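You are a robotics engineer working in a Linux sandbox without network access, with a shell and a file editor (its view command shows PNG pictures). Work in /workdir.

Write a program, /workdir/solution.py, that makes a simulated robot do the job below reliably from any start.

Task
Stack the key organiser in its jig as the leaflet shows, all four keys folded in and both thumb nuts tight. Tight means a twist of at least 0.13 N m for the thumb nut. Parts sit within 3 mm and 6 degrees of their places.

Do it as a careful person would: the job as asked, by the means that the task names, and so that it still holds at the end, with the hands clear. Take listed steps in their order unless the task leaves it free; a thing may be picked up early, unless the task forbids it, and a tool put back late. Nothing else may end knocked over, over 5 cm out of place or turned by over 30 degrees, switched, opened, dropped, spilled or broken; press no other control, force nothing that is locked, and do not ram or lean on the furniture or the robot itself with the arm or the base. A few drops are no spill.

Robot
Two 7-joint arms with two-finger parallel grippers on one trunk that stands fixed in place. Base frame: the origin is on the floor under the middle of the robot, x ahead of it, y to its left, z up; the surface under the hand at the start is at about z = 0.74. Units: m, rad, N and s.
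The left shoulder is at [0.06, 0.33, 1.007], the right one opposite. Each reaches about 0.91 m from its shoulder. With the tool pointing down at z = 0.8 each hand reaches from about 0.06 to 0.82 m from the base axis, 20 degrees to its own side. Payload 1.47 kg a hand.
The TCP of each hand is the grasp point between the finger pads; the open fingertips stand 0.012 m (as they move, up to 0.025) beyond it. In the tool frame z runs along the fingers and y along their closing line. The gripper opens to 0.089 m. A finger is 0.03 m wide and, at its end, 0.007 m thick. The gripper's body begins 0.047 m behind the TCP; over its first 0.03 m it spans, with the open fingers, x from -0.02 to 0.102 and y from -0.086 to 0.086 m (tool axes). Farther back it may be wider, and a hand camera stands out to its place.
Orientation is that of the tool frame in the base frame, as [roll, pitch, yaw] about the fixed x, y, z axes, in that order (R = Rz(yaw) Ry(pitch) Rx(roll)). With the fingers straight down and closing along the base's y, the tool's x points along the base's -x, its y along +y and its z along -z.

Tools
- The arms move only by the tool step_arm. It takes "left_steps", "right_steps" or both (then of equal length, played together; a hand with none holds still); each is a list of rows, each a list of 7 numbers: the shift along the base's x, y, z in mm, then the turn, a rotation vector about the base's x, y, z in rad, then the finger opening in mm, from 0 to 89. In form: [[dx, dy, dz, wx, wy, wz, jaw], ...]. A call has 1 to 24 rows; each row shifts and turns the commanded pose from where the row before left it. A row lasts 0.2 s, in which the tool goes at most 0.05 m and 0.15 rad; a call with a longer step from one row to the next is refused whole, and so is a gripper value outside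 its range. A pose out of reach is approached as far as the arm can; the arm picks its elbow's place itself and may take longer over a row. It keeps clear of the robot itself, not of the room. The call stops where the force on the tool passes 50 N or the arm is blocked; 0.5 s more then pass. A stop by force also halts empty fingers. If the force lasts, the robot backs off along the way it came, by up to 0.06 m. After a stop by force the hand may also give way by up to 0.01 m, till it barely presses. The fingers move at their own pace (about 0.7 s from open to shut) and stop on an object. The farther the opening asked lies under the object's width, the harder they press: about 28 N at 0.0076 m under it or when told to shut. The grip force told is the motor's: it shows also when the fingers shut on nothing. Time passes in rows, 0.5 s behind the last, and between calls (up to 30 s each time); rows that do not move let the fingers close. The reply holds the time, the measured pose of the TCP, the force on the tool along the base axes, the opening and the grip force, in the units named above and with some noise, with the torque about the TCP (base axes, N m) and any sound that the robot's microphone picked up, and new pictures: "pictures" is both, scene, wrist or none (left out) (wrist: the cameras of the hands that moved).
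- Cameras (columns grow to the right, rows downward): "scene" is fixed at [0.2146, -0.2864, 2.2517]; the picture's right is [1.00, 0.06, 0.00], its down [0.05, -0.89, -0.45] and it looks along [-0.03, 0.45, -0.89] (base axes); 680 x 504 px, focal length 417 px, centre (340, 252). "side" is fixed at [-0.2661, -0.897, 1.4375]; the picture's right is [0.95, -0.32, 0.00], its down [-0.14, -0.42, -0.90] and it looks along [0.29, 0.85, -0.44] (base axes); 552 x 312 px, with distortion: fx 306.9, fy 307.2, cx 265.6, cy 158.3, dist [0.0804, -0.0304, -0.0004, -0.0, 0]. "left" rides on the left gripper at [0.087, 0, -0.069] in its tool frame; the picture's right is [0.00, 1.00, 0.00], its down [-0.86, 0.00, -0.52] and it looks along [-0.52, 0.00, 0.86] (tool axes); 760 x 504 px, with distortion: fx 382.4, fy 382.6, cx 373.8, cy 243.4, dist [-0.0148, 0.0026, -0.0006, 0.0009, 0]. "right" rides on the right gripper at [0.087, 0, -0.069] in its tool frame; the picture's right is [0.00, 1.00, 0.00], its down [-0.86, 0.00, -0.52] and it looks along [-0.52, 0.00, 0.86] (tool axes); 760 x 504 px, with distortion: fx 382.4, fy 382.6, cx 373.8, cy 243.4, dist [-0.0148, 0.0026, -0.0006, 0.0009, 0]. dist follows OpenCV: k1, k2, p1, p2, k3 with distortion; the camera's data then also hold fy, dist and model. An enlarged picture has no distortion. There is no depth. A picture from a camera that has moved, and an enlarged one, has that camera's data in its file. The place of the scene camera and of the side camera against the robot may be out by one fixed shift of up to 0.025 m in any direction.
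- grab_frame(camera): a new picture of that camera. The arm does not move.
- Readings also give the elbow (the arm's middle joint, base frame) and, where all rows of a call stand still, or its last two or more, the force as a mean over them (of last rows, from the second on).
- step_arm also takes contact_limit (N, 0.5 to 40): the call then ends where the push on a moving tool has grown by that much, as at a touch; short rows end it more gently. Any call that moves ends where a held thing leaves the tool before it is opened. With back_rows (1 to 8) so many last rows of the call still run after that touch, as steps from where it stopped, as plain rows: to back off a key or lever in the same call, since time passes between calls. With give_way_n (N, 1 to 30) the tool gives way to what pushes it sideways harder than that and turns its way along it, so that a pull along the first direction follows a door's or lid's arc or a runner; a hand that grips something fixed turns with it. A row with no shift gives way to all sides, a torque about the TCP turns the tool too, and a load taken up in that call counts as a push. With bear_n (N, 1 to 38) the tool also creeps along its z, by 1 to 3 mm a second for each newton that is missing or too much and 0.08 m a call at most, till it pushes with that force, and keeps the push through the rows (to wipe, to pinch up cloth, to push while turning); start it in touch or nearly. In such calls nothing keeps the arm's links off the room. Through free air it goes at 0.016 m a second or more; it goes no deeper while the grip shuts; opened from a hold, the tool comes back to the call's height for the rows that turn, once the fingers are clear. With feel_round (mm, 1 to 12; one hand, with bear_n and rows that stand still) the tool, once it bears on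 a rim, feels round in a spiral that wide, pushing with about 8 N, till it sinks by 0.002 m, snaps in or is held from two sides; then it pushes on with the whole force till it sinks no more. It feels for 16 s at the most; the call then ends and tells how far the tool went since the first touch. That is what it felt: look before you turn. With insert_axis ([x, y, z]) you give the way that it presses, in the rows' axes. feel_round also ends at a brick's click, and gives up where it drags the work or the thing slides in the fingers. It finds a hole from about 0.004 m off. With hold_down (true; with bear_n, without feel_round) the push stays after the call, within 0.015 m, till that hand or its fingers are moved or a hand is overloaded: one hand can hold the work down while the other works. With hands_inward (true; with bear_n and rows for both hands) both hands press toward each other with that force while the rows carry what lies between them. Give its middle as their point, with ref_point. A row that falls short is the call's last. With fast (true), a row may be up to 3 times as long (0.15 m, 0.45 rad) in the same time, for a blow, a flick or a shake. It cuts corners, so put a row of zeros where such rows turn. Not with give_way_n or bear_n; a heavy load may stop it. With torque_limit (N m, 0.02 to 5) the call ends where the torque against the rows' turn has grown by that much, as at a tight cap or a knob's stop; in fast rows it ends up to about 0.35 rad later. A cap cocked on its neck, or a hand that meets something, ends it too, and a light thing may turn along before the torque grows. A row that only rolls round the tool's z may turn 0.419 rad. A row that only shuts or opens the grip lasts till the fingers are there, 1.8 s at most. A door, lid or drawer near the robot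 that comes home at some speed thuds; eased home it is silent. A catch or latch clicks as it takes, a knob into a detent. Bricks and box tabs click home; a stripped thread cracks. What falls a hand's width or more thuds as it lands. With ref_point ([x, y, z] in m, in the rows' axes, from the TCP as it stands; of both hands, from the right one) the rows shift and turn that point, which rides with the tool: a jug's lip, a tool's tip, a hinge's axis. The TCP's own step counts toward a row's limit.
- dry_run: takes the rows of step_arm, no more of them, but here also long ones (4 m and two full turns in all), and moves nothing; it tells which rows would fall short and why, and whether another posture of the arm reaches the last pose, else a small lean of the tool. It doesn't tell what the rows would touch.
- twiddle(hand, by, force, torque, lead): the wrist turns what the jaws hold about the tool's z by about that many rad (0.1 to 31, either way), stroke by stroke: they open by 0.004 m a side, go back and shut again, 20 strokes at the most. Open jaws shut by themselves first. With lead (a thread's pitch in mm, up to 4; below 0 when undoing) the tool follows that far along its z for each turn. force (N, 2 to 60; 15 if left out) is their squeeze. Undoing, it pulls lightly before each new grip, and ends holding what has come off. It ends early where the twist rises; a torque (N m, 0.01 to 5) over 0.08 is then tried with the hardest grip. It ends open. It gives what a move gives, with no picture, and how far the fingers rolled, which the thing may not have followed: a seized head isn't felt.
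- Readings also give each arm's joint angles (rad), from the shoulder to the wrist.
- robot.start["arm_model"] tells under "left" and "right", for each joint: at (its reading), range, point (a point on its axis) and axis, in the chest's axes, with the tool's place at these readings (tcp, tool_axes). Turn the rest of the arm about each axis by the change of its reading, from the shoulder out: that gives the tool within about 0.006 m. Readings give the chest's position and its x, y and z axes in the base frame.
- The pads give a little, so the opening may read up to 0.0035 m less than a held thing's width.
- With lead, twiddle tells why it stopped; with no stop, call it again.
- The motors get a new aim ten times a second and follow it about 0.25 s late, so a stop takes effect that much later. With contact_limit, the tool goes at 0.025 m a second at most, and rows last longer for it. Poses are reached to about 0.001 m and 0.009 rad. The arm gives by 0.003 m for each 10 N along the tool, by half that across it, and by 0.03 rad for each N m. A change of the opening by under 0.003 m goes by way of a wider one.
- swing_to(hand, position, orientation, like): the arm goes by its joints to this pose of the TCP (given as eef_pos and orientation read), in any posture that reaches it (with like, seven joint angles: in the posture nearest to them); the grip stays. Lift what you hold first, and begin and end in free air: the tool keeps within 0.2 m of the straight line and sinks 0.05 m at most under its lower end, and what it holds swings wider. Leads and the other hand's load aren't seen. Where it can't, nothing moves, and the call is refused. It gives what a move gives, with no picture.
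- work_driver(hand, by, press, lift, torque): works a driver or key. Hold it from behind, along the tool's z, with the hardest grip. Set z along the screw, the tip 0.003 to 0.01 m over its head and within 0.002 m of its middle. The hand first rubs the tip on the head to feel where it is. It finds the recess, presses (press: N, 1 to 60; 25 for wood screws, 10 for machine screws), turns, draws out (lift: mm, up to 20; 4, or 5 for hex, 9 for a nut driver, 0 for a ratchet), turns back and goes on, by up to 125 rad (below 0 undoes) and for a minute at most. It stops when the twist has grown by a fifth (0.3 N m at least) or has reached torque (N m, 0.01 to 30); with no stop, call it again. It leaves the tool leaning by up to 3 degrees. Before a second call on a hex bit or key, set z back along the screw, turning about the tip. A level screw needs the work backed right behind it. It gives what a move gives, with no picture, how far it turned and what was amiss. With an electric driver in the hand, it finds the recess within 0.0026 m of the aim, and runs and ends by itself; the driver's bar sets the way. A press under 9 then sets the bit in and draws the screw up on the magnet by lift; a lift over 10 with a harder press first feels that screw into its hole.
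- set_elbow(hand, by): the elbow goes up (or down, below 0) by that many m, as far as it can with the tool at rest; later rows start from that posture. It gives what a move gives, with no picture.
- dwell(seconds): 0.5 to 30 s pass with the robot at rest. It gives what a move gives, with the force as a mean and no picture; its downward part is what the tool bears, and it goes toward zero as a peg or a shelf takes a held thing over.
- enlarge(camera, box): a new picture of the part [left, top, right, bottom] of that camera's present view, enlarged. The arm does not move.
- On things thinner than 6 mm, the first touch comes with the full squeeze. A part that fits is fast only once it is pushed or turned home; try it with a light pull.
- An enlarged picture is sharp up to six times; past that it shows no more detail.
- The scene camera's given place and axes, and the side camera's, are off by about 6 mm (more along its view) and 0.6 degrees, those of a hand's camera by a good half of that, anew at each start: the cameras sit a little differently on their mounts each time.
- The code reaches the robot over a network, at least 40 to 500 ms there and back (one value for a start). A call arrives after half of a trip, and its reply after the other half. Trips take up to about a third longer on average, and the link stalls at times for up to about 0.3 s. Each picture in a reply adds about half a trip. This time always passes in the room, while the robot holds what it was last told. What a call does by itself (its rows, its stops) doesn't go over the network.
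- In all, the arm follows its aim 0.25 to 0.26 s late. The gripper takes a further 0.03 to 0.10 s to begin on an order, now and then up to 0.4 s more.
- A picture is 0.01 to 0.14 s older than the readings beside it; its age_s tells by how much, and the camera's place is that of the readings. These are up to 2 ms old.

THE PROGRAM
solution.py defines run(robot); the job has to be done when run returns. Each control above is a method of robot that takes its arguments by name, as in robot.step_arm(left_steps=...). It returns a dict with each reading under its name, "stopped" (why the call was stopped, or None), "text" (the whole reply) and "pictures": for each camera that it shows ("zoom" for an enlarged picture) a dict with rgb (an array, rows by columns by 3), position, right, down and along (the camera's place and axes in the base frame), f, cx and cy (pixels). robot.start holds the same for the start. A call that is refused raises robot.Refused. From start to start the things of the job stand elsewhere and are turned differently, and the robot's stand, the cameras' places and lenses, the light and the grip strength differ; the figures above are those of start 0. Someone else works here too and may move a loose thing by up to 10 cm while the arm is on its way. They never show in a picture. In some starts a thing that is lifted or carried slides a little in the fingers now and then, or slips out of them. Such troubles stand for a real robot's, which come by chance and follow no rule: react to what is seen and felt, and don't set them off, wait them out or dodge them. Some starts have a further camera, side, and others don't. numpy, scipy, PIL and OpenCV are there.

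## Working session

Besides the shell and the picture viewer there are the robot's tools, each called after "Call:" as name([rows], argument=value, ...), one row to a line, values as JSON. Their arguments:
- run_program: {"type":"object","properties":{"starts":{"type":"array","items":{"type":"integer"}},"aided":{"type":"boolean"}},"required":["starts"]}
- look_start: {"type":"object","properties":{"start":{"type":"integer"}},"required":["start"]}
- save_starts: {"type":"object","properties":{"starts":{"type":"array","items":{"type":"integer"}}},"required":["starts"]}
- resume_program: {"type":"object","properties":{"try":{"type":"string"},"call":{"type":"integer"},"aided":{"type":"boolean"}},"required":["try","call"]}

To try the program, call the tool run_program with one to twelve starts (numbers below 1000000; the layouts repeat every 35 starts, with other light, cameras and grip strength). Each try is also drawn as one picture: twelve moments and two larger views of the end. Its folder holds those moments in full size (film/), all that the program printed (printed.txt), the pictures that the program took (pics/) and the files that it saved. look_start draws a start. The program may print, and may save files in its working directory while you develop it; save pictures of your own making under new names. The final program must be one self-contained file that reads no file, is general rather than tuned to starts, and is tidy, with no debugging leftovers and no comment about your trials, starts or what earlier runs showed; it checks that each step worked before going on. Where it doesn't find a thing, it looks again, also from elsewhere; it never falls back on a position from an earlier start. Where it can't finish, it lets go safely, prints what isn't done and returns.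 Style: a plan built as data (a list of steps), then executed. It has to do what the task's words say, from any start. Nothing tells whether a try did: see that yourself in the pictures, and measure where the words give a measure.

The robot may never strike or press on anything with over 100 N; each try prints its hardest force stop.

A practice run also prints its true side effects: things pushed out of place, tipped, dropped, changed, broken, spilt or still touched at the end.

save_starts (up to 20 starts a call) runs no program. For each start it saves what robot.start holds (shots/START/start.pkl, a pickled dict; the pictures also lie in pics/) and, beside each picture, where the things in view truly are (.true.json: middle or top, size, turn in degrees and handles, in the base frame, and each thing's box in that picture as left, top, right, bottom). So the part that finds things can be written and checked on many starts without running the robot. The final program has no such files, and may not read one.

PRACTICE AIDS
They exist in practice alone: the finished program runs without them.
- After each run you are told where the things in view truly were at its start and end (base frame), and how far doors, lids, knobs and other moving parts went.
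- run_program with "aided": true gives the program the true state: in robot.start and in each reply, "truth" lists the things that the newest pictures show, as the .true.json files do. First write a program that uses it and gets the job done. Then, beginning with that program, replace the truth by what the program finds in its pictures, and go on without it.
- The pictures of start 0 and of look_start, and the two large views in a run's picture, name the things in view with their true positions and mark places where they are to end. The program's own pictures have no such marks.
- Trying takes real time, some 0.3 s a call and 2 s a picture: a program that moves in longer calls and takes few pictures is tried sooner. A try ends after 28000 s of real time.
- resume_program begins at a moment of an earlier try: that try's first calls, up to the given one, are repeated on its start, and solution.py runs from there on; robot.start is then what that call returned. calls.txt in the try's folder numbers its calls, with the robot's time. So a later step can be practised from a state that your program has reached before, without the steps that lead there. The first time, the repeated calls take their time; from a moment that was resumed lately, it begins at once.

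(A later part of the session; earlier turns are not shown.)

```bash
cd /workdir; cat src/d_find.py src/e_bench.py
```

```text
# ---------------------------------------------------------------- finding things

SHADE = 5.0                                 # how far hues change in the shade of a hand, degrees


def ramp(value, zero, one):
    return np.clip((value - zero) / (one - zero), 0, 1)


def woodiness(hsv, tolerance):
    hue, saturation, bright = np.moveaxis(hsv, -1, 0)
    return ramp(abs(hue - 34), tolerance + 3, tolerance) * ramp(saturation, 0.15, 0.25) * ramp(bright, 0.15, 0.25)


def likeness(kind, hsv, slack=0.0):
    """How well colours suit a kind of part (0 to 1), with some slack in the hue."""
    hue, saturation, bright = np.moveaxis(hsv, -1, 0)
    (middle, half), (low, high) = kind.hue, kind.saturation
    off = abs((hue - middle + 180) % 360 - 180) - slack
    return (ramp(off, half + 1.5, half - 1.5) * ramp(saturation, low - 0.08, low) * ramp(saturation, high + 0.2, high)
            * ramp(bright, 0.08, 0.16))


def level_grid(frame, xs, ys, z):
    """Points of a level grid in a frame; rows run along its x."""
    x, y = np.meshgrid(xs, ys, indexing="ij")
    return carry(frame, np.dstack([x, y, np.full(x.shape, z - frame[2, 3])]))


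def box_filter(image, length, width, angle):
    """The mean of an image over a turned box round each pixel."""
    size = int(np.hypot(length, width) / 2) + 1
    x, y = np.mgrid[-size:size + 1, -size:size + 1]
    along, across = x * np.cos(angle) + y * np.sin(angle), y * np.cos(angle) - x * np.sin(angle)
    kernel = ramp(abs(along), length / 2 + 0.5, length / 2 - 0.5) * ramp(abs(across), width / 2 + 0.5, width / 2 - 0.5)
    return cv2.filter2D(image.astype(np.float32), -1, kernel / kernel.sum(), borderType=cv2.BORDER_CONSTANT)


def spot_jig(view):
    """The jig's pose, if the picture shows its wooden frame round the dark bottom bar."""
    cell = 3.0
    grid = level_grid(np.eye(4), np.arange(100, 1000, cell), np.arange(-900, 900, cell), JIG_TOP)
    hsv, seen = view.colours(grid)
    wood = woodiness(hsv, 12) * seen
    dark = (1 - wood) * ramp(hsv[..., 1] * hsv[..., 2], 0.35, 0.2) * seen
    peaks = []
    for angle in np.arange(0, 180, 5) * DEG:
        inner, outer = (box_filter(wood, length / cell, width / cell, angle) for length, width in ((122, 32), (164, 48)))
        frame = (outer * 164 * 48 - inner * 122 * 32) / (164 * 48 - 122 * 32)
        score = np.minimum(frame, box_filter(dark, 106 / cell, 17 / cell, angle))
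        at = np.unravel_index(score.argmax(), score.shape)
        peaks.append((score[at], angle, at))
    score, angle, at = max(peaks)
    if score < 0.65:
        return None
    rough = shift(*grid[at][:2], TABLE) @ turn(z=angle)
    pose = best_of([view], JIG_EDGES[::3], spread_round(rough, 5, 1.0, np.arange(-4, 5) * DEG))
    pose = adjust([view], JIG_EDGES, lambda by: nudged(pose, by), [3, 3, 5, 0.01, 0.01, 0.03])
    corners = carry(pose, [[x, y, JIG_TOP - TABLE] for x in (-80, 0, 80) for y in (-25, 25)])
    if agreement([view], JIG_EDGES, pose) < 0.4 or not view.colours(corners)[1].all():
        return None
    angle = heading(pose)
    if np.cos(angle - np.arctan2(pose[1, 3], pose[0, 3]) - 90 * DEG) < 0:
        angle += np.pi
    return shift(pose[0, 3], pose[1, 3], TABLE) @ turn(z=angle)


def spot_leaflet(views, jig):
    """The pose of the leaflet that leans behind the jig: first the line of its foot, then its ends."""
    foot = LEAFLET_EDGES[:, 0, 2] < 0.1
    lines = np.array([jig @ shift(y=-y) @ turn(z=yaw * DEG) for y in np.arange(60, 220, 1.5) for yaw in np.arange(-12, 12, 0.5)])
    line = best_of(views, LEAFLET_EDGES[foot], lines)
    poses = np.array([line @ shift(x, y) for x in np.arange(-150, 150, 1.0) for y in (0, 3, 6)])
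    return best_of(views, LEAFLET_EDGES[~foot], poses)


def calibrate(views, jig, jig_spread):
    """Fits a hand camera's mount, and the jig's pose, to pictures of the jig. Returns the latter."""
    lens = views[0].lens
    starts = []
    for view in views:
        rough = best_of([view], JIG_EDGES[::3], spread_round(jig, 12, 1.0, np.array([-1.0, 0.0, 1.0]) * DEG))
        starts.append(adjust([view], JIG_EDGES, lambda by: nudged(rough, by), [3, 3, 4, 0.01, 0.01, 0.03], reaches=(5, 3)))

    def pose_for(by):
        lens.mount = nudged(MOUNT, by)
        return jig @ shift(by[6], by[7]) @ turn(z=by[8])

    spread = [4, 4, 4, 0.008, 0.008, 0.008, jig_spread, jig_spread, jig_spread / 200]
    return adjust(views, JIG_EDGES, pose_for, spread, starts)


def table_grey(view, jig):
    """The colour of the bare table round the jig in a picture."""
    pixels = view.project(level_grid(jig, np.arange(-150, 150, 4.0), np.arange(-60, 150, 4.0), TABLE))
    rgb = sample(view.rgb, pixels)[sample(view.clear, pixels) > 0.5]
    rgb = rgb[(rgb.min(axis=1) > 40) & (rgb.max(axis=1) < 1.4 * rgb.min(axis=1))]
    return np.median(rgb, axis=0)


def evidence(view, kind, pose):
    """How well one picture shows a part at a pose (0 to 1); None if it doesn't cover the place."""
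    hsv, seen = view.colours(carry(pose, kind.face))
    if seen.mean() < 0.4:
        return None
    return float(agreement([view], kind.edges, pose) * ramp(likeness(kind, hsv)[seen].mean(), 0.1, 0.6))


def colour_spots(view, kind, frame, xs, ys):
    """Poses at which a picture shows a patch of a part's colour and size, on a level grid in a frame."""
    cell, grid = xs[1] - xs[0], level_grid(frame, xs, ys, RIB)
    hsv, seen = view.colours(grid)
    like = likeness(kind, hsv) * seen
    if kind is SPACER:
        white = hsv[..., 2] * (1 - hsv[..., 1])
        around = ndimage.percentile_filter(white[::2, ::2], 45, size=int(20 / cell))
        like = like * ramp(white / (cv2.resize(around, white.shape[::-1]) + 0.05), 1.1, 1.3)
    long = kind is TOP_BAR
    angles = np.arange(0, 180, 5) * DEG if long else [0.0]
    inner = np.array([110, 19] if long else [0.8 * kind.width] * 2) / cell
    outer = inner + 24 / cell
    share = inner.prod() / outer.prod()
    scores = np.array([(box_filter(like, *inner, angle) - box_filter(like, *outer, angle)) / (1 - share) for angle in angles])
    score, found = scores.max(axis=0), []
    for _ in range(14):
        at = np.unravel_index(score.argmax(), score.shape)
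        if score[at] < 0.22:
            break
        angle = heading(frame) + angles[scores[:, at[0], at[1]].argmax()]
        found.append(shift(*grid[at][:2], RIB - kind.height) @ turn(z=angle))
        score[np.linalg.norm(grid - grid[at], axis=-1) < (80 if long else 16)] = 0
    return found


def fit_lying(views, kind, pose, rise=0.0, tilt=0.0):
    """Refines the pose of a part that lies about there, with its height and tilt free by so much."""
    spread = [3, 3, rise, tilt, tilt, 0.2 * bool(kind.symmetry)]
    return adjust(views, kind.edges, lambda by: nudged(pose, by), spread)


def fit_resting(views, kind, pose):
    """Fits a part's height too; unless it is high up, it lies on the table, a board or a rib."""
    free = fit_lying(views, kind, pose, rise=5)
    if free[2, 3] > RIB + 3:
        return free
    supports = sorted((TABLE, BOARD, RIB), key=lambda z: abs(z - free[2, 3]))[:2]
    fits = [fit_lying(views, kind, guess) for guess in along_sight(views[-1], kind, free[None], supports)]
    return best_of(views, kind.edges, np.array(fits))


def along_sight(view, kind, poses, heights):
    """The poses slid along a camera's lines of sight to other heights."""
    ray = place_of(poses) + [0, 0, kind.height] - place_of(view.camera)
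    slid = np.repeat(poses[None], len(heights), axis=0)
    slid[..., :3, 3] += ray * ((np.asarray(heights)[:, None] - poses[:, 2, 3]) / ray[:, 2])[..., None]
    return slid.reshape(-1, 4, 4)


def right_way_round(views, kind, pose):
    """A key's square head fits four ways: the blade tells which."""
    if kind.symmetry != 1:
        return pose
    ways = np.array([pose @ turn(z=(quarter + off) * DEG) for quarter in range(0, 360, 90) for off in range(-8, 9, 2)])
    return ways[np.argmax(agreement(views, blade(), ways) + agreement(views, kind.edges, ways))]


def certainty(views, kind, pose):
    """How surely the pictures show a part at a pose (0 to 1); None if none of them covers the place."""
    shown = sorted((value for value in (evidence(view, kind, pose) for view in views) if value is not None), reverse=True)
    return np.mean((shown + [0.6 * shown[0]])[:2]) if shown else None


def sight(views, kind, frame, xs, ys):
    """Possible poses of parts of a kind, each with its certainty."""
    found = []
    yaws = {TOP_BAR: np.arange(-4, 5, 2), LYING_NUT: np.arange(0, 180, 12)}.get(
        kind, np.arange(0, 90, 10) if kind.symmetry else np.zeros(1)) * DEG
    for view in views:
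        for guess in colour_spots(view, kind, frame, xs, ys):
            tops = view.project(np.array([place_of(pose) for _, pose in [(0, guess)] + found]) + [0, 0, kind.height])
            if any(sure > 0.72 and np.linalg.norm(top - tops[0]) < 8 for (sure, _), top in zip(found, tops[1:])):
                continue
            rough = best_of([view], kind.edges[::2], spread_round(guess, 4 if kind.symmetry else 6, 1.0, yaws))
            if agreement([view], kind.edges, rough) < 0.3:
                continue
            poses = along_sight(view, kind, spread_round(rough, 1.5, 0.75), np.arange(TABLE, 785, 4))
            pose = fit_resting(views, kind, right_way_round(views, kind, best_of(views, kind.edges, poses)))
            sure = certainty(views, kind, pose) or 0.0
            found.append((sure, pose))
            if 0.45 < sure < 0.78:
                leaning = fit_lying(views, kind, pose, rise=3, tilt=0.3)
                if slant(leaning) > 8 * DEG:
                    found.append(((certainty(views, kind, leaning) or 0.0) - 0.03, leaning))
    return found


def find_near(views, kind, pose):
    """How well close pictures show a part that should lie about there (0 to 1), and its pose.

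    It is taken to rest as was thought, unless another height, or else a tilt, fits plainly better."""
    view, middle = views[-1], shift(z=kind.height / 2)
    yaws = np.array(range(0, 180, 9) if kind is LYING_NUT else range(-12, 13, 3) if kind.symmetry else [0]) * DEG
    rough = right_way_round([view], kind, best_of([view], kind.edges[::2], spread_round(pose, 5, 1.0, yaws)))
    heights = along_sight(view, kind, spread_round(level(rough), 0.5, 0.5), pose[2, 3] + np.arange(-16, 17, 4))
    fits = [fit_lying(views, kind, rough), fit_resting(views, kind, best_of(views, kind.edges, heights))]
    if agreement(views, kind.edges, np.array(fits)).max() < 0.68 and kind is not LYING_NUT:
        tilts = [turn(*tilt * np.array([np.cos(way), np.sin(way)])) for tilt in np.arange(10, 51, 10) * DEG
                 for way in np.arange(0, 360, 30) * DEG]
        tilted = np.vstack([spread_round(level(rough) @ middle @ tilt @ inverse(middle), 3, 1.5) for tilt in tilts])
        fits.append(fit_lying(views, kind, best_of([view], kind.edges[::2], tilted), rise=4, tilt=0.1))
    merit = agreement(views, kind.edges, np.array(fits)) - np.array([0, 0.09, 0.1])[:len(fits)]
    pose = fits[merit.argmax()]
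    hsv, _ = view.colours(carry(pose, kind.face))
    like = likeness(kind, hsv, SHADE).mean()
    mistaken = like < 0.1 or kind in KEYS and max(likeness(key, hsv).mean() for key in KEYS) > like + 0.4
    return merit.max() * (not mistaken), pose


def grain(view, pose):
    """The direction of a board's grain round a pose; its ribs run that way."""
    steps = np.arange(-35, 35, 0.5)
    hsv, seen = view.colours(level_grid(shift(*place_of(pose)), steps, steps, BOARD))
    wood = ndimage.binary_erosion(seen & (woodiness(hsv, 14) > 0.5), iterations=5)
    fine = ndimage.gaussian_laplace(np.log(hsv[..., 2] + 0.02), 1.5)
    along_x, along_y = np.gradient(fine)
    slope = (along_x + 1j * along_y)[wood]
    return np.angle(np.sum(slope ** 2 / (abs(slope) ** 2 + 1e-12))) / 2 + 90 * DEG


def find_held(view, kind, pose):
    """The pose of a held part, which may have slid along the pads and tipped between them; None if it isn't seen."""
    edges = HELD_NUT_EDGES if kind is NUT else kind.edges
    moves = np.array(list(itertools.product(range(-10, 11), range(-5, 6), range(-30, 31, 6))), float)
    poses = np.array([pose @ shift(x, 0, z) @ turn(y=pitch * DEG) for x, z, pitch in moves])
    merit = agreement([view], edges, poses) * (1 - 0.1 * np.tanh(np.linalg.norm(moves / [3, 3, 6], axis=1)))
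    tops = place_of(inverse(view.pose) @ poses @ shift(z=kind.height))
    rough, spin = poses[np.argmax(merit * (tops[:, 2] < 0.5))], 0.03 * bool(kind.symmetry)
    fits = [adjust([view], edges, lambda by: nudged(pose, by), [0.7, 0.5, 0.3, 0, 0, spin]),
            adjust([view], edges, lambda by: nudged(rough, by), [1.5, 0.5, 1.5, 0, 0.02, spin])]
    stayed, slid = agreement([view], edges, np.array(fits))
    return fits[int(slid > stayed + 0.03)] if max(stayed, slid) > 0.25 else None


def find_swung(view, kind, seat):
    """The pose of a key that lies on its seat, whichever way it has swung round the post."""
    poses = spread_round(seat, 0.8, 0.8, np.arange(-100, 100, 0.5) * DEG)
    pose = poses[np.argmax(agreement([view], blade(), poses) + agreement([view], kind.edges, poses))]
    return adjust([view], kind.edges, lambda by: nudged(pose, by), [0.5, 0.5, 0, 0, 0, 0.03])


def find_on_post(view, kind, seat):
    """The pose of a part on its post: at the seat unless it is plainly higher or cocked; None if it isn't there."""
    yaws = {0: [0], 1: range(-12, 13, 2), 2: [-1, 0, 1]}[kind.symmetry]
    play, lowest = (0.5, 2.0) if kind is NUT else (1.2, 4.0)
    tilts = [turn(y=pitch * DEG) for pitch in (0, -7, 7, -14, 14)] + [turn(x=roll * DEG) for roll in (-10, 10)]
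    lifts = np.arange(lowest, POST_TOP + 1.5 - seat[2, 3])
    seated = spread_round(seat, play, play / 3, np.multiply(yaws, DEG))
    higher = np.vstack([spread_round(seat @ tilt, 0.8 * play, 0.8 * play, lifts=lifts) for tilt in tilts])
    poses = np.vstack([seated, higher])
    merit = agreement([view], kind.edges, poses) - 0.05 * (np.arange(len(poses)) >= len(seated))
    hsv, _ = view.colours(carry(poses[merit.argmax()], kind.face))
    return poses[merit.argmax()] if merit.max() > 0.33 and likeness(kind, hsv, SHADE).mean() > 0.15 else None
# ---------------------------------------------------------------- the bench

XS, YS = np.arange(-480.0, 420.0), np.arange(-300.0, 300.0)     # the mapped area, in the jig's frame
GEAR_HEIGHT = 170.0                                             # what is allowed for other people's things


@dataclass(eq=False)
class Part:
    kind: Kind
    pose: np.ndarray
    laid_down: bool = False                 # whether it has been put on the table to be taken afresh

    def outline(self):
        return carry(self.pose, self.kind.edges[:, 0])


def hand_shape(width, gap):
    """Points under the fingers, as they shut from gap to width, and under the gripper and its camera."""
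    def patch(xs, ys, z, step):
        x, y = (np.linspace(low, high, int((high - low) / step) + 2) for low, high in (xs, ys))
        return np.array([(a, side * b, z) for a in x for b in y for side in (1, -1)])

    half = gap / 2
    fingers = [patch((-15, 15), (width / 2, half + 7), 0, 3), patch((-15, 15), (half + 8, half + 14), -12, 5),
               patch((-8, 8), (half + 15, half + 30), -50, 6)]
    body = [patch((-8, 8), (0, 54 + gap / 3), -64, 12), patch((-28, 28), (0, 52), -66, 14),
            patch((40, 108), (0, 14), -88, 14), patch((-58, -30), (0, 25), -102, 14), patch((-40, 40), (0, 54), -140, 20)]
    return np.vstack(fingers), np.vstack(body)


class Relief:
    """How high things stand on the table, millimetre by millimetre."""

    def __init__(self, jig, ground, solids):
        self.to_grid = shift(-XS[0], -YS[0], TABLE) @ inverse(jig)
        self.heights = ground.copy()
        for solid in solids:
            points = carry(self.to_grid, solid)
            mask = np.zeros(ground.shape, np.uint8)
            cv2.fillConvexPoly(mask, cv2.convexHull(points[:, 1::-1].round().astype(np.int32)), 1)
            self.heights = np.maximum(self.heights, mask * points[:, 2].max())
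        self.close = ndimage.maximum_filter(self.heights, 3)
        self.wide = ndimage.maximum_filter(self.heights, 21) + 6

    def depths(self, heights, poses, points):
        """How deep in the relief each point lies at each pose."""
        x, y, z = np.moveaxis(carry(self.to_grid @ poses, points), -1, 0)
        rows, columns = (np.clip(at.round().astype(int), 0, size - 1) for at, size in zip((x, y), heights.shape))
        return heights[rows, columns] - z

    def lift(self, poses, fingers):
        """How far each pose has to rise till the fingers are clear."""
        return self.depths(self.close, poses, fingers).max(axis=-1)

    def crowding(self, poses, body):
        """A cost for coming near to things with the gripper's body."""
        near, inside = ((self.depths(heights, poses, body) > 0).sum(axis=-1) for heights in (self.wide, self.close))
        return 2 * np.sqrt(near) + 5 * np.sqrt(inside)


class Bench:
    """What is known to stand on the table. The jig's x runs to the left along the posts, its y to the robot."""

    def __init__(self, jig):
        self.jig = jig
        self.loose, self.stacked = [], []
        self.phantoms = []                  # parts that a close look did not find
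        self.ground = np.full((len(XS), len(YS)), TABLE)
        self.bare = np.ones(self.ground.shape, bool)

    def map_ground(self, views):
        """Finds the bare table, the wooden boards, the leaflet and dark gear that stands about."""
        grid = level_grid(self.jig, XS[1::2], YS[1::2], BOARD)
        hsv, seen = map(np.array, zip(*[view.colours(grid) for view in views]))
        looks = seen.sum(axis=0)
        bare = (seen & (hsv[..., 1] < 0.17) & (hsv[..., 2] > 0.5)).sum(axis=0) > 0.5 * looks
        wood = (seen * woodiness(hsv, 12)).sum(axis=0) > 0.4 * looks
        wood[np.ix_(abs(XS[1::2]) < 92, abs(YS[1::2]) < 36)] = False
        wood = ndimage.binary_opening(ndimage.binary_fill_holes(ndimage.binary_closing(wood, iterations=2)), np.ones((15, 15)))
        gear = (~seen | (hsv[..., 2] < 0.72) & (hsv[..., 1] * hsv[..., 2] < 0.2)).all(axis=0) & (looks > 0)
        front = np.flatnonzero(bare[abs(XS[1::2]) < 150].mean(axis=0) > 0.5).max(initial=0)
        gear[:, front:] = gear[abs(XS[1::2]) < 110] = False
        gear = ndimage.binary_opening(ndimage.binary_fill_holes(gear), np.ones((15, 15)))
        heights = np.select([gear, wood], [TABLE + GEAR_HEIGHT, BOARD], TABLE)
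        self.ground, self.bare = (np.kron(coarse, np.ones((2, 2))) for coarse in (heights, bare))
        x, y, _ = np.moveaxis(level_grid(inverse(spot_leaflet(views, self.jig)) @ self.jig, XS, YS, TABLE), -1, 0)
        slope = np.minimum((5 - y) * np.tan(LEAFLET_SLOPE), LEAFLET_LENGTH * np.sin(LEAFLET_SLOPE) + 5)
        self.ground = np.maximum(self.ground, TABLE + slope * (abs(x) < LEAFLET_WIDTH / 2 + 1))

    def find_parts(self, views, wanted):
        """Looks for the kinds of part in the list, each as often as it is listed; what is out of sight is kept."""
        xs, ys = np.arange(XS[0], XS[-1], 1.5), np.arange(-220, 260, 1.5)
        kinds = sorted(set(wanted) | ({LYING_NUT} if NUT in wanted else set()), key=lambda kind: kind.height)
        sightings = [(sure, Part(kind, pose)) for kind in kinds for sure, pose in sight(views, kind, self.jig, xs, ys)]
        for part in self.loose:
            sure = certainty(views, part.kind, part.pose)
            sightings.append((0.6 if sure is None else sure + 0.02, part))
        self.loose = []
        for sure, part in sorted(sightings, key=lambda sighting: -sighting[0] * self.trust(sighting[1])):
            lacking = sum(kind.name == part.kind.name for kind in wanted) > len(self.named(part.kind))
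            if sure > 0.3 and lacking and self.has_room(part):
                self.loose.append(part)

    def trust(self, part):
        return 0.5 ** sum(other.kind.name == part.kind.name and distance(other.pose, part.pose) < 12 for other in self.phantoms)

    def on_jig(self, part):
        x, y, _ = place_of(inverse(self.jig) @ part.pose)
        return abs(x) < 100 and abs(y) < 35 and part.pose[2, 3] > BOARD

    def named(self, kind):
        return [part for part in self.loose if part.kind.name == kind.name]

    def has_room(self, part):
        """Whether a part could be there: not inside another thing, and not in the air unless over the jig."""
        x, y, _ = place_of(inverse(self.jig) @ part.pose)
        ground = self.ground[abs(XS - x).argmin(), abs(YS - y).argmin()]
        if ground > RIB + 15 or part.pose[2, 3] > RIB + 8 and not self.on_jig(part):
            return False
        middle = place_of(part.pose) + [0, 0, part.kind.height / 2]
        for other in self.loose + self.stacked:
            x, y, z = carry(inverse(other.pose), [middle])[0]
            beside = np.hypot(x - np.clip(x, other.kind.extent[0] + 9, other.kind.extent[1] - 9), y) > 10
            if not beside and (other in self.loose or z < other.kind.height):
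                return False
        return True

    def relief(self, *without):
        solids = [carry(self.jig, JIG_EDGES[:, 0])]
        solids += [carry(self.jig, spots(3, POST_TOP - TABLE, [x])) for x in (POST_SPAN, -POST_SPAN)]
        solids += [part.outline() for part in self.loose + self.stacked if part not in without]
        return Relief(self.jig, self.ground, solids)

    def free_spot(self, part):
        """A pose on the bare table before the jig with room for a part and the fingers beside it."""
        free = self.bare * (self.relief(part).close <= TABLE)
        low, high = part.kind.extent
        room = ndimage.uniform_filter(free, (int(high - low + 45), 70))
        merit = room - 1e-4 * np.hypot(XS[:, None], 3 * (YS - 85)) - ((abs(XS[:, None]) > 200) | (abs(YS - 100) > 50))
        row, column = np.unravel_index(merit.argmax(), merit.shape)
        return self.jig @ shift(XS[row], YS[column]), (low + high) / 2
```

```bash
cd /workdir; cat src/f_grip.py; sed -n 1,230p src/g_job.py
```

```text
# ---------------------------------------------------------------- choosing a grip

SPARE = 6.0                                 # reach that an arm keeps in hand
ROLL_MARGIN = 25 * DEG
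OPENING = 9.0                               # how much wider than a part the fingers open
DETOUR = 9.0                                # the cost of setting a part down to take it afresh
HOPELESS = 60.0                             # the cost of a grip that isn't worth trying
PITCHES = np.array([0, 2, 4, 6, 9, 12, 15, 18, 21, 24, 27, -2, -4, -6, -9, -12, -15, -18, -21, -24, -27]) * DEG
SLIDES = np.array([0.0, 4.0, -4.0, 8.0, -8.0])


@dataclass
class Grip:
    """A way to take a part."""
    cost: float
    hand: Hand
    part: Part
    pose: np.ndarray                        # of the hand as it shuts
    direct: bool                            # whether it can go on to its seat in this grip
    held: np.ndarray = None                 # the pose of the part in the hand


def holds(kind):
    """Poses of the hand in a part's frame, by yaw, pitch and slide along the pads."""
    yaws = np.arange(0, 360, 180 if kind.symmetry else 10) * DEG
    spins = np.array([turn(z=yaw) @ DOWN for yaw in yaws])
    pitches = np.array([turn(y=pitch) for pitch in PITCHES])
    slides = np.array([shift(x=slide) for slide in SLIDES])
    return spins[:, None, None] @ pitches[:, None] @ slides


def as_held(kind, pose):
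    """A part's pose in the hand once the pads have centred it and squared it to themselves."""
    pitched = shift(pose[0, 3], 0, pose[2, 3]) @ turn(y=np.arctan2(pose[0, 2], pose[2, 2]))
    return pitched @ turn(z=np.pi * (kind.symmetry and pitched[:3, 0] @ pose[:3, 0] < 0))


def judge(hand, relief, kind, poses, tipping, drop=0.0):
    """Makes poses of the hand at a part fit the arm's reach and the room. Returns costs, poses and lifts."""
    shape = poses.shape[:-2]
    poses, tipped = hand.within_reach(poses.reshape(-1, 4, 4), SPARE)
    fit = (tipped <= tipping) & (abs(hand.roll_at(poses) - np.pi) < np.pi - ROLL_MARGIN)
    cost, lift = np.full(len(poses), np.inf), np.zeros(len(poses))
    fingers, body = hand_shape(kind.width, kind.width + OPENING)
    lift[fit] = np.maximum(relief.lift(poses[fit], fingers) - drop, -kind.depth)
    poses[:, 2, 3] += lift
    bite = kind.height - lift[fit] - kind.width / 2 * abs(poses[fit, 2, 1])
    cost[fit] = ((tipped[fit] / (2 * DEG)) ** 2 + 10 * ramp(bite, min(kind.height, 6), 0) ** 2 + 100 * ramp(bite, 1.0, -1.0)
                 + relief.crowding(poses[fit], body) + ramp(hand.spare_reach(poses[fit]), 30, SPARE) / 2)
    return cost.reshape(shape), poses.reshape(*shape, 4, 4), lift.reshape(shape)


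def plan_grip(bench, hand, part, seat, misses, near=None):
    """The best way for a hand to take a part that is to go to a seat: unlike those that missed, and near a pose."""
    kind, relief = part.kind, bench.relief(part)
    ways = holds(kind)
    pitches = PITCHES[:, None]
    cost, poses, lift = judge(hand, relief, kind, level(part.pose) @ ways, 10 * DEG)
    cost += (pitches / np.where(pitches > 0, 12 * DEG, 9 * DEG)) ** 2 + (SLIDES / (10 if kind.symmetry else 4)) ** 2
    cost += 0.2 * abs(hand.roll_at(poses) - np.pi)
    closing = poses[..., :3, 1]
    cost += (closing @ part.pose[:3, 2] / (8 * DEG)) ** 2
    if kind is SPACER and abs(part.pose[2, 3] - RIB) < 1 and not bench.on_jig(part):
        cost += (closing @ part.pose[:3, 0] / (13 * DEG)) ** 4             # across its rib, whose ends stick out
    for miss in misses:
        cost += 3 * (distance(poses, miss) < 15) * ramp(abs(poses[..., :3, 0] @ miss[:3, 0]), 0.8, 1)
    if near is not None:
        cost += 3 * np.linalg.norm(poses[..., :3, :3] - near[:3, :3], axis=(-2, -1))
    onward, seated, seat_lift = judge(hand, relief, kind, seat @ ways, 5 * DEG, kind.drop)
    if kind is NUT:
        onward += (slant(seated) / (15 * DEG)) ** 2
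    if kind.symmetry != 1:
        best = onward.argmin(axis=0)[None]
        onward, seat_lift = (np.take_along_axis(values, best, axis=0) for values in (onward, seat_lift))
    onward = onward + np.where(abs(poses[..., 2, 1]) > np.sin(4 * DEG), np.inf, 0)
    if kind is LYING_NUT:
        onward, cost = onward + np.inf, cost + np.where(abs(pitches) < 20 * DEG, np.inf, 0)
    detour = 5 * DETOUR if part.laid_down else DETOUR
    total = cost + np.minimum(onward, detour)
    at = np.unravel_index(total.argmin(), total.shape)
    direct = onward[at] < detour
    extra = max(np.broadcast_to(seat_lift, lift.shape)[at] - lift[at], 0) if direct else 0
    return Grip(total[at], hand, part, raised(poses[at], extra), direct)


def plan_arrival(bench, hand, part, held, targets):
    """The best of the poses that a held part may take. Returns its cost, the hand's pose and its lift there."""
    relief = bench.relief(part)
    poses, tipped = hand.within_reach(targets @ inverse(held), SPARE)
    poses[:, :3, 3] += place_of(targets) - place_of(poses @ held)
    fingers, body = hand_shape(part.kind.width, part.kind.width + OPENING)
    lift, roll = relief.lift(poses, fingers), hand.roll_at(poses)
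    cost = ((tipped / (2 * DEG)) ** 2 + np.maximum(lift - part.kind.drop, 0) ** 2
            + relief.crowding(poses, body) + ramp(hand.spare_reach(poses), 30, SPARE) / 2
            + 0.2 * abs(roll - hand.roll_at(hand.aim)) + 100 * (abs(roll - np.pi) > np.pi - 0.6 * ROLL_MARGIN))
    return cost.min(), poses[cost.argmin()], lift[cost.argmin()]


def alike(kind, pose):
    """All poses in which a part sits as it does in this one."""
    return np.array([pose @ turn(z=yaw * DEG) for yaw in range(0, 360, {0: 10, 1: 360, 2: 180}[kind.symmetry])])


# ---------------------------------------------------------------- doing the job

CRUISE, HOVER = 805.0, POST_TOP + 7         # heights of the fingertips under way, and of a part over its post
OVERHEAD = 360.0                            # height of a camera over the table for a survey
HIGH = 950.0                                # above this, a hand is clear of everything
THREAD = 0.8


class Mishap(Exception):
    """Something went otherwise than planned."""


def heed(stopped):
    if stopped:
        raise Mishap(stopped)


class Job:
    """The actions of the plan. Each returns True once it has seen that it is done."""

    def __init__(self, robot, wanted):
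        self.robot, self.wanted = robot, list(wanted)
        self.hands = [Hand(robot, side) for side in ("left", "right")]
        self.busy = list(self.hands)
        self.bench = self.grip = None
        self.surveys, self.misses = 0, []

    # ------------------------------------------------ getting about

    def go(self, hand, target):
        """Takes a hand to a pose: over the top of things unless it is close by, then gently down."""
        for other in [other for other in self.busy if other is not hand]:
            self.park(other)
        self.busy = [hand]
        self.travel(hand, target)

    def travel(self, hand, target):
        if np.linalg.norm((target - hand.aim)[:2, 3]) > 12 or np.linalg.norm(turn_between(hand.aim, target)) > 0.25:
            self.cross(hand, target)
            if hand.twist > 1.4:
                self.cross(hand, hand.rest)
                self.cross(hand, target)
        for _ in range(2):
            if distance(hand.aim, target) > 1.5 or np.linalg.norm(turn_between(hand.aim, target)) > 0.01:
                heed(hand.move(target, stride=5, contact_limit=8))
        if target[2, 3] < HIGH and distance(hand.pose, target) > 6:
            raise Mishap(f"the {hand.side} arm falls short")

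    def cross(self, hand, target):
        """Goes to above a pose at a safe height; high up, the arm is set to rights."""
        height = self.safe_height(hand, target)
        ends = [hand.within_reach(raised(end, max(height - end[2, 3], 0)), SPARE / 2)[0] for end in (hand.aim, target)]
        heed(hand.move(*ends))
        if target[2, 3] > HIGH and hand.twist > 0.4:
            hand.unwind()

    def safe_height(self, hand, target):
        if self.bench is None:
            return min(hand.aim[2, 3], target[2, 3])
        relief = self.bench.relief()
        path = np.array(hand.line(hand.aim, target, 15, hand.roll))
        points = np.vstack(hand_shape(0, max(hand.jaw, hand.gap)))
        clear = path[:, 2, 3] + relief.depths(relief.wide, path, points).max(axis=1)
        return max(CRUISE, clear.max() + 8)

    def rise(self, hand, height):
        heed(hand.move(raised(hand.aim, height), stride=8))

    def park(self, hand):
        self.travel(hand, hand.rest)
        self.busy = [other for other in self.busy if other is not hand]

    def look_from(self, hand, pose):
        hand.jaw = 89.0
        self.go(hand, hand.within_reach(pose, 2 * SPARE)[0])
        return hand.look()

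    # ------------------------------------------------ looking

    def find_jig(self):
        left, right = self.hands
        for hand, x, y in ((left, 600, 150), (left, 520, 400), (right, 600, -150), (left, 680, 0), (right, 520, -400)):
            camera = shift(x, y, TABLE + OVERHEAD + 50) @ turn(z=np.arctan2(y, x) / 2 + 90 * DEG) @ DOWN
            jig = spot_jig(self.look_from(hand, camera @ inverse(MOUNT)))
            if jig is not None:
                self.bench = Bench(jig)
                return True
        raise Mishap("the jig is not in sight")

    def over_jig(self, way):
        return self.bench.jig @ turn(z=way) @ shift(z=CRUISE + 20 - TABLE) @ DOWN

    def survey(self):
        """Maps the table and finds the loose parts, each time from other places."""
        hands = [hand for hand in self.hands if hand.within_reach(self.over_jig(0), SPARE)[1] < 25 * DEG]
        aside, ahead = ((0, 40), (50, 90), (-50, 0))[self.surveys % 3]
        views = []
        for hand, stations in zip(hands, np.array_split([200, 60, -100, -260], len(hands))):
            cameras = [self.bench.jig @ shift(x + aside, ahead, OVERHEAD) @ DOWN for x in stations]
            own = [self.look_from(hand, camera @ inverse(MOUNT)) for camera in cameras]
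            if hand.lens.grey is None:
                close = [self.look_from(hand, self.over_jig(way)) for way in (0, np.pi)]
                self.bench.jig = calibrate(close + own, self.bench.jig, 0.3 if views else 10)
                hand.lens.grey = np.mean([table_grey(view, self.bench.jig) for view in own], axis=0)
            views += own
        self.surveys += 1
        self.bench.map_ground(views)
        self.bench.find_parts(views, self.wanted)
        return True

    def on_post(self, hand, kind, seat):
        """Looks for a part at its seat or higher up its post. Returns its pose."""
        pose = find_on_post(hand.look(), kind, seat)
        if pose is None:
            raise Mishap(f"no {kind.name} is seen on the post")
        return pose

    def already_on(self, hand, part, seat):
        """The pose of a part under the hand if it is where it belongs. A nut on its post is never pulled at."""
        if np.linalg.norm((part.pose - seat)[:2, 3]) > 6:
            return None
        if part.kind is NUT:
            return seat
        pose = find_on_post(hand.look(), part.kind, seat) if slant(part.pose) < 0.2 and part.kind is not LYING_NUT else None
        return pose if pose is not None and distance(pose, seat) < 2 else None

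    def see_held(self, grip):
        """Looks how the part sits in the fingers."""
        hand = grip.hand
        pose = find_held(hand.look(), grip.part.kind, hand.pose @ grip.held)
        self.check_held(grip)
        if pose is not None:
            grip.held = inverse(hand.pose) @ pose
            grip.held[1, 3] = 0

    # ------------------------------------------------ handling a part

    def check_held(self, grip):
        if grip.hand.gap < grip.part.kind.width - 5:
            raise Mishap(f"the {grip.part.kind.name} is not in the fingers")

    def seeing_hands(self):
        return [hand for hand in self.hands if hand.lens.grey is not None]

    def choose_grip(self, kind, seat):
        """The best grip on a part of a kind; one that has fallen on the jig goes first."""
        parts = self.bench.named(kind)
        parts = [part for part in parts if self.bench.on_jig(part)] or parts
        grips = [plan_grip(self.bench, hand, part, seat, self.misses) for hand in self.seeing_hands() for part in parts]
        grip = min(grips, key=lambda grip: grip.cost + 0.3 * (grip.hand not in self.busy), default=None)
        if grip is None or grip.cost > HOPELESS:
            raise Mishap(f"no {kind.name} is seen where a hand can take it")
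        return grip

    def approach(self, grip, seat):
        """Comes down over a part, looking how it lies. Returns the grip that suits what was seen."""
        hand, part = grip.hand, grip.part
        hand.jaw, views, expected = part.kind.width + OPENING, [], part.pose
        for height in (55, 20):
            self.go(hand, raised(grip.pose, height))
            views.append(hand.look())
            kinds = (NUT, LYING_NUT) if part.kind.name == NUT.name else (part.kind,)
            (merit, pose), kind = max(((find_near(views, kind, expected), kind) for kind in kinds), key=lambda fit: fit[0][0])
            if merit < 0.42:
                self.bench.phantoms.append(part)
                raise Mishap(f"the {part.kind.name} is not where it was seen")
            part.kind, part.pose = kind, pose
            if kind is SPACER:
                part.pose = pose @ turn(z=grain(views[0], pose) - heading(pose))
            grip = plan_grip(self.bench, hand, part, seat, self.misses, near=grip.pose)
        return grip

    def pick(self, grip):
        """Takes the part and lifts it. On flat ground, or where it has missed before, the fingers go deeper."""
        hand, part = grip.hand, grip.part
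        if grip.cost > HOPELESS:
            self.bench.phantoms.append(part)
            raise Mishap(f"there is no room for the fingers at the {part.kind.name}")
        grounded = part.kind is SPACER and part.pose[2, 3] < RIB - 1
        deeper = 1.5 * (grounded or any(distance(miss, grip.pose) < 15 for miss in self.misses))
        self.misses.append(grip.pose)
        self.go(hand, raised(grip.pose, 15))
        if hand.lower(grip.pose[2, 3] - deeper) and hand.pose[2, 3] > part.outline()[:, 2].max() + 1:
            raise Mishap(f"the fingers met something over the {part.kind.name}")
        hand.set_jaw(0)
        grip.held = as_held(part.kind, inverse(hand.pose) @ part.pose)
        self.grip = grip
        self.check_held(grip)
        if hand.gap > part.kind.width + 2:
            raise Mishap(f"the {part.kind.name} is askew in the fingers")
        self.rise(hand, HOVER - part.pose[2, 3] if self.bench.on_jig(part) else 15)
        self.check_held(grip)
        self.misses.pop()

    def set_down(self, grip):
        """Lays the held part on the bare table. A nut that lay on its side is tipped so that it falls flat."""
        hand, part = grip.hand, grip.part
        spot, middle = self.bench.free_spot(part)
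        lying = part.kind is LYING_NUT
        if lying:
            tipping = turn(y=48 * DEG * np.sign((grip.held[:3, :3].T @ [0, 0, 1])[0]))
            targets = alike(NUT, spot) @ shift(z=10.5) @ tipping @ shift(z=-8.7)
        else:
            targets = alike(TOP_BAR if part.kind.symmetry else NUT, spot) @ shift(-middle)
        _, pose, _ = plan_arrival(self.bench, hand, part, grip.held, targets)
        self.go(hand, raised(pose, 15))
        self.check_held(grip)
        hand.lower(pose[2, 3] - 4)
        part.pose = level(shift(z=TABLE - (hand.pose @ grip.held)[2, 3]) @ hand.pose @ grip.held)
        part.laid_down = True
        self.let_go(hand)
        if lying:
            self.survey()

    def let_go(self, hand):
        hand.release(max(hand.gap, 18) + OPENING)
        self.grip = None
        self.rise(hand, 32)

    def insert(self, grip, seat):
        """Brings the held part over its post and down it. Returns whether it went down."""
        hand, part, kind = grip.hand, grip.part, grip.part.kind
        for radius in (2.0, 3.0, 4.0):
            for height in (HOVER, POST_TOP + 3):
                cost, pose, lift = plan_arrival(self.bench, hand, part, grip.held, alike(kind, seat))
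                if cost > 2 * DETOUR or lift > kind.drop + 1:
                    return False
                self.go(hand, raised(pose, height - seat[2, 3]))
                if height == HOVER:
                    self.see_held(grip)
```

```bash
cd /workdir; sed -n 230,430p src/g_job.py; cat dev/tail.py dev/build.py
```

```text
                    self.see_held(grip)
            hand.home_in(pose)
            if self.thread(grip, pose[2, 3], lift, radius):
                return True
            self.rise(hand, HOVER - (hand.pose @ grip.held)[2, 3])
        return False

    def thread(self, grip, seated, lift, radius):
        """Lowers the hand towards the height at which its part is seated, feeling past what stops it."""
        hand, kind = grip.hand, grip.part.kind
        lowest = seated + (max(lift + 1.5, 0) if kind is SPACER else -1.5)
        enough = seated + {NUT: POST_TOP - 1.5 - NUTS, SPACER: max(lift, 0) + 3}.get(kind, 3.0)
        hand.lower(lowest)
        for _ in range(3):
            if hand.pose[2, 3] < enough or hand.feel(radius, 3.0 if kind is SPACER else 6.0) < 0.5:
                break
            self.check_held(grip)
        if kind is SPACER and hand.pose[2, 3] < lowest - 0.7:
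            hand.follow([raised(hand.aim, lowest - hand.pose[2, 3])])
        if kind is TOP_BAR and hand.pose[2, 3] < enough:
            self.jog(hand, seated)
        return hand.pose[2, 3] < enough

    def jog(self, hand, seated):
        """Gets the bar past the step in the posts by tapping to each side; rubbing would drag the keys."""
        middle = raised(hand.aim, 1.5)
        for way in np.arange(6) * 137 * DEG:
            if hand.pose[2, 3] < seated + 1.1:
                break
            hand.follow([raised(hand.aim, 1.5), shift(0.8 * np.cos(way), 0.8 * np.sin(way)) @ middle])
            hand.lower(seated - 1.5)

    def straddle(self, part, height):
        """Sets open fingers, as upright as may be, on either side of a part on its post. Returns the hand."""
        ways = alike(TOP_BAR if part.kind.symmetry else NUT, part.pose)
        options = [(plan_arrival(self.bench, hand, part, shift(z=height) @ DOWN, ways), hand) for hand in self.seeing_hands()]
        (_, pose, _), hand = min(options, key=lambda option: option[0][0] + 0.5 * (option[1] not in self.busy))
        hand.jaw = part.kind.width + OPENING
        if distance(hand.aim, pose) > 8 or np.linalg.norm(turn_between(hand.aim, pose)) > 0.25:
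            self.go(hand, raised(pose, HOVER + 10 - pose[2, 3]))
        self.go(hand, raised(pose, 1))
        hand.home_in(pose)
        hand.lower(pose[2, 3])
        return hand

    def screw(self, nut, torque):
        """Turns a nut that is on its post down till the twist rises to the torque. Returns whether it is at its seat."""
        seat = nut.pose
        for _ in range(10):
            hand = self.straddle(nut, 4.0)          # centred anew each time, or the loose stack is rocked
            hand.read(self.robot.twiddle(hand=hand.side, by=8, force=15, torque=torque, lead=THREAD))
            hand.aim, stopped = hand.pose, hand.reply["stopped"]
            if stopped and "torque asked for" not in stopped:
                raise Mishap(stopped)
            if stopped:
                break
        self.let_go(hand)
        return bool(stopped) and distance(self.on_post(hand, NUT, seat), seat) < 2.5

    # ------------------------------------------------ the steps

    def seat(self, post, height):
        return self.bench.jig @ shift(post, 0, height - TABLE) @ turn(z=np.pi * (post > 0))

    def stack(self, kind, post, height):
        """Puts a part on its post, unless it has fallen there; a nut is run down."""
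        seat = self.seat(post, height)
        grip = self.approach(self.choose_grip(kind, seat), seat)
        hand, part = grip.hand, grip.part
        pose = self.already_on(hand, part, seat)
        if pose is None:
            self.pick(grip)
            if not (grip.direct and self.insert(grip, seat)):
                self.set_down(grip)
                return False
            self.let_go(hand)
            pose = self.on_post(hand, kind, seat)
        part.pose = seat if kind is NUT else pose
        if not (self.screw(part, SNUG) if kind is NUT else distance(pose, seat) < 2):
            print(f"The {kind.name} has not gone down to its seat.")
            return False
        self.bench.loose.remove(part)
        self.bench.stacked.append(part)
        self.wanted.remove(kind)
        return True

    def fold_in(self, height):
        """Looks whether the keys at a height lie in line with the bars; one that doesn't is turned by its head."""
        hand, pose = min(itertools.product(self.seeing_hands(), (self.over_jig(0), self.over_jig(np.pi))),
                         key=lambda way: way[0].within_reach(way[1], SPARE)[1] + 0.1 * (way[0] not in self.busy))
        view = self.look_from(hand, pose)
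        folded = True
        for post in (LEFT, RIGHT):
            seat = self.seat(post, height)
            key = min(self.bench.stacked, key=lambda part: distance(part.pose, seat))
            key.pose = find_swung(view, key.kind, seat)
            if agreement([view], key.kind.edges, key.pose) < 0.3:
                raise Mishap(f"the {key.kind.name} is not seen on its post")
            swing = wrap(heading(key.pose) - heading(seat))
            if abs(swing) > 2.5 * DEG:
                self.swing_back(key, swing)
                folded = False
        return folded

    def swing_back(self, key, swing):
        hand = self.straddle(key, 2.0)
        hand.set_jaw(key.kind.width - 4)
        axle = shift(*place_of(key.pose))
        lifted = raised(hand.aim, 0.8)
        hand.follow([lifted] + [axle @ turn(z=-swing * share) @ inverse(axle) @ lifted for share in np.linspace(0.1, 1, 10)])
        self.let_go(hand)

    def tighten(self, post):
        seat = self.seat(post, NUTS)
        return self.screw(min(self.bench.stacked, key=lambda part: distance(part.pose, seat)), TIGHT)

    def withdraw(self):
        for hand in list(self.busy):
            self.park(hand)
        return True

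    def recover(self):
        """Frees the hand after a mishap; what it still holds, it lays down."""
        for hand in self.busy:
            hand.follow([hand.aim] * 3)
            if self.grip is not None and abs(hand.gap - self.grip.part.kind.width + 1.5) < 3.5:
                self.set_down(self.grip)
            elif hand.pose[2, 3] < CRUISE:
                self.let_go(hand)
        self.grip = None


# ---------------------------------------------------------------- the plan

@dataclass
class Step:
    text: str
    action: object
    arguments: tuple = ()


LEFT, RIGHT = POST_SPAN, -POST_SPAN
LOWER_KEYS, SPACERS, UPPER_KEYS, BAR, NUTS = 758.3 + np.cumsum([0, 5, 3, 5, 4])
SNUG, TIGHT = 0.06, 0.2                     # N m
ATTEMPTS = 8

PLAN = [
    Step("find the jig", Job.find_jig),
    Step("find the parts", Job.survey),
    Step("put the red key on the left post", Job.stack, (RED_KEY, LEFT, LOWER_KEYS)),
    Step("put the blue key on the right post", Job.stack, (BLUE_KEY, RIGHT, LOWER_KEYS)),
    Step("put a spacer on the left post", Job.stack, (SPACER, LEFT, SPACERS)),
    Step("put a spacer on the right post", Job.stack, (SPACER, RIGHT, SPACERS)),
    Step("fold the lower keys in", Job.fold_in, (LOWER_KEYS,)),
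    Step("put the yellow key on the left post", Job.stack, (YELLOW_KEY, LEFT, UPPER_KEYS)),
    Step("put the green key on the right post", Job.stack, (GREEN_KEY, RIGHT, UPPER_KEYS)),
    Step("fold the upper keys in", Job.fold_in, (UPPER_KEYS,)),
    Step("put the top bar on both posts", Job.stack, (TOP_BAR, 0.0, BAR)),
    Step("run a nut down the left post", Job.stack, (NUT, LEFT, NUTS)),
    Step("run a nut down the right post", Job.stack, (NUT, RIGHT, NUTS)),
    Step("tighten the right nut", Job.tighten, (RIGHT,)),
    Step("tighten the left nut", Job.tighten, (LEFT,)),
    Step("take the hands away", Job.withdraw),
]


def carry_out(job, step):
    """Tries a step till it is done; after a mishap the hand is freed and the table looked over anew."""
    upset = False
    for _ in range(ATTEMPTS):
        try:
            if upset:
                job.recover()
                if job.surveys:
                    job.survey()
            upset = False
            if step.action(job, *step.arguments):
                return True
        except (Mishap, job.robot.Refused) as mishap:
            print(f"While trying to {step.text}: {mishap}.")
            upset = True
    return False


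def run(robot):
    job = Job(robot, [step.arguments[0] for step in PLAN if step.action is Job.stack])
    for number, step in enumerate(PLAN):
        if not carry_out(job, step):
            carry_out(job, Step("let go", lambda job: job.recover() or job.withdraw()))
            print("Not done: " + "; ".join(left.text for left in PLAN[number:-1]) + ".")
            return
    print("The key organiser is stacked and both nuts are tight.")


# ======== dev logging
import pickle, sys
np.set_printoptions(suppress=True, linewidth=200, precision=1)
LOG = []; DEV = {}
def _t(): return max(h.reply['clock'] for h in DEV['job'].hands)
def _rel(p): return inverse(DEV['job'].bench.jig) @ p
_look = Hand.look
def look(self):
    v = _look(self); job = DEV['job']; f = sys._getframe(1); tag = f.f_code.co_name
    pic = dict(self.reply['pictures'][self.side]); name = f's{len(LOG):02d}_{tag}.png'
    cv2.imwrite(name, np.asarray(pic.pop('rgb'))[..., ::-1])
    loc = f.f_locals; part = loc.get('part') or (loc['grip'].part if 'grip' in loc else None)
    kind = loc.get('kind') or (part.kind if part else None)
    exp = loc['seat'] if tag in ('on_post', 'already_on') else self.pose @ loc['grip'].held if tag == 'see_held' else part.pose if part else None
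    LOG.append(dict(tag=tag, side=self.side, pose=self.pose, pic=pic, file=name, gap=self.gap, truth=self.reply.get('truth'), t=self.reply['clock'],
                    mount=self.lens.mount.copy(), grey=self.lens.grey, jig=job.bench.jig if job.bench else None, kind=kind and ('lying' if kind is LYING_NUT else kind.name), expect=exp))
    pickle.dump(LOG, open('log.pkl', 'wb')); return v
Hand.look = look
def _wrap(cls, name, show):
    old = getattr(cls, name)
    def new(self, *a, **k):
        r = old(self, *a, **k); s = show(self, r, *a, **k)
        if s: print(f'  {_t():.0f} {name} {s}', flush=True)
        return r
    setattr(cls, name, new)
def _pose(p): return f'{place_of(p)} h{heading(p)/DEG:.0f} s{slant(p)/DEG:.0f}'
def _grip(g): return f'{g.hand.side[0]} {g.part.kind.name} c{g.cost:.1f} {"direct" if g.direct else "VIA"} slant{slant(g.pose)/DEG:.0f} held{place_of(g.held)} gap{g.hand.gap:.1f} roll{g.hand.roll_at(g.pose)/DEG:.0f} tw{g.hand.twist:.1f}'
_init = Job.__init__
def init(self, *a): _init(self, *a); DEV['job'] = self
Job.__init__ = init
_wrap(Job, 'pick', lambda s, r, g: _grip(g))
_wrap(Job, 'approach', lambda s, r, *a: None if r.direct and r.cost < 4 else f'c{r.cost:.1f} {_pose(r.part.pose)}')
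_wrap(Job, 'see_held', lambda s, r, g: _pose(g.held))
_wrap(Job, 'insert', lambda s, r, g, seat: f'{r} {place_of(inverse(seat) @ g.hand.pose @ g.held)} F{g.hand.reply[g.hand.side + "_wrist_force"]}')
_wrap(Hand, 'unwind', lambda s, r: f'{s.side[0]} twist {s.twist:.2f} err {distance(s.pose, s.aim):.1f}')
_wrap(Hand, 'feel', lambda s, r, *a: f'{r:.1f}')
_wrap(Job, 'on_post', lambda s, r, h, k, seat: _pose(inverse(seat) @ r))
_wrap(Job, 'set_down', lambda s, r, g: _pose(g.part.pose))
_wrap(Job, 'screw', lambda s, r, n, t: f'{r} torque {t}')
_wrap(Job, 'straddle', lambda s, r, p, h: f'{r.side[0]} {place_of(inverse(p.pose) @ r.pose)} s{slant(r.pose)/DEG:.1f}')
_wrap(Job, 'jog', lambda s, r, h, z: f'{h.pose[2,3]-z:.1f}')
_wrap(Job, 'swing_back', lambda s, r, k, a: f'{k.kind.name} {a/DEG:.1f}')
_swung = find_swung
def find_swung(view, kind, seat):
    p = _swung(view, kind, seat); print(f'  swung {kind.name} {wrap(heading(p)-heading(seat))/DEG:.1f} agree {agreement([view], kind.edges, p):.2f}'); return p
_wrap(Job, 'find_jig', lambda s, r: _pose(s.bench.jig))
_wrap(Bench, 'find_parts', lambda s, r, *a: _pose(s.jig) + ' | ' + ' '.join(f'{"LY" if p.kind is LYING_NUT else p.kind.name[:3]}{place_of(p.pose).round().astype(int)}' for p in s.loose))
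_wrap(Hand, 'home_in', lambda s, r, t: None if np.linalg.norm((t - s.pose)[:2, 3]) < 0.6 else f'{(t - s.pose)[:2, 3]}')
_read = Hand.read; _YAW = {}
def read(self, reply):
    _read(self, reply); ch = []
    if 'fingers rolled' in reply: print(f"  {reply['clock']:.0f} twiddle {reply['fingers rolled']} {reply['stopped'] or ''} s{slant(self.pose)/DEG:.1f}", flush=True)
    for t in reply.get('truth') or []:
        if 'key' in t['name'] and 0.7595 < t['centre'][2] < 0.772:
            y = abs(t['yaw'])
            if abs(_YAW.get(t['name'], 90) - y) > 1.5 and 'job' in DEV and not (DEV['job'].grip and DEV['job'].grip.part.kind.name == t['name']): _YAW[t['name']] = y; ch.append(f"{t['name'][:3]}{y:.0f}")
    if ch: print(f"  {reply['clock']:.0f} YAW", *ch)
Hand.read = read
"""build.py [dev] [extra-file]: writes solution.py"""
import glob,sys
s=''.join(open(f).read() for f in sorted(glob.glob('/workdir/src/*.py')))
if 'dev' in sys.argv[1:2]:
    s+=open('/workdir/dev/tail.py').read()
    for f in sys.argv[2:]: s+=open(f).read() if f.endswith('.py') else f+'\n'
compile(s,'solution','exec'); open('/workdir/solution.py','w').write(s); print(len(s.splitlines()),'lines')
```

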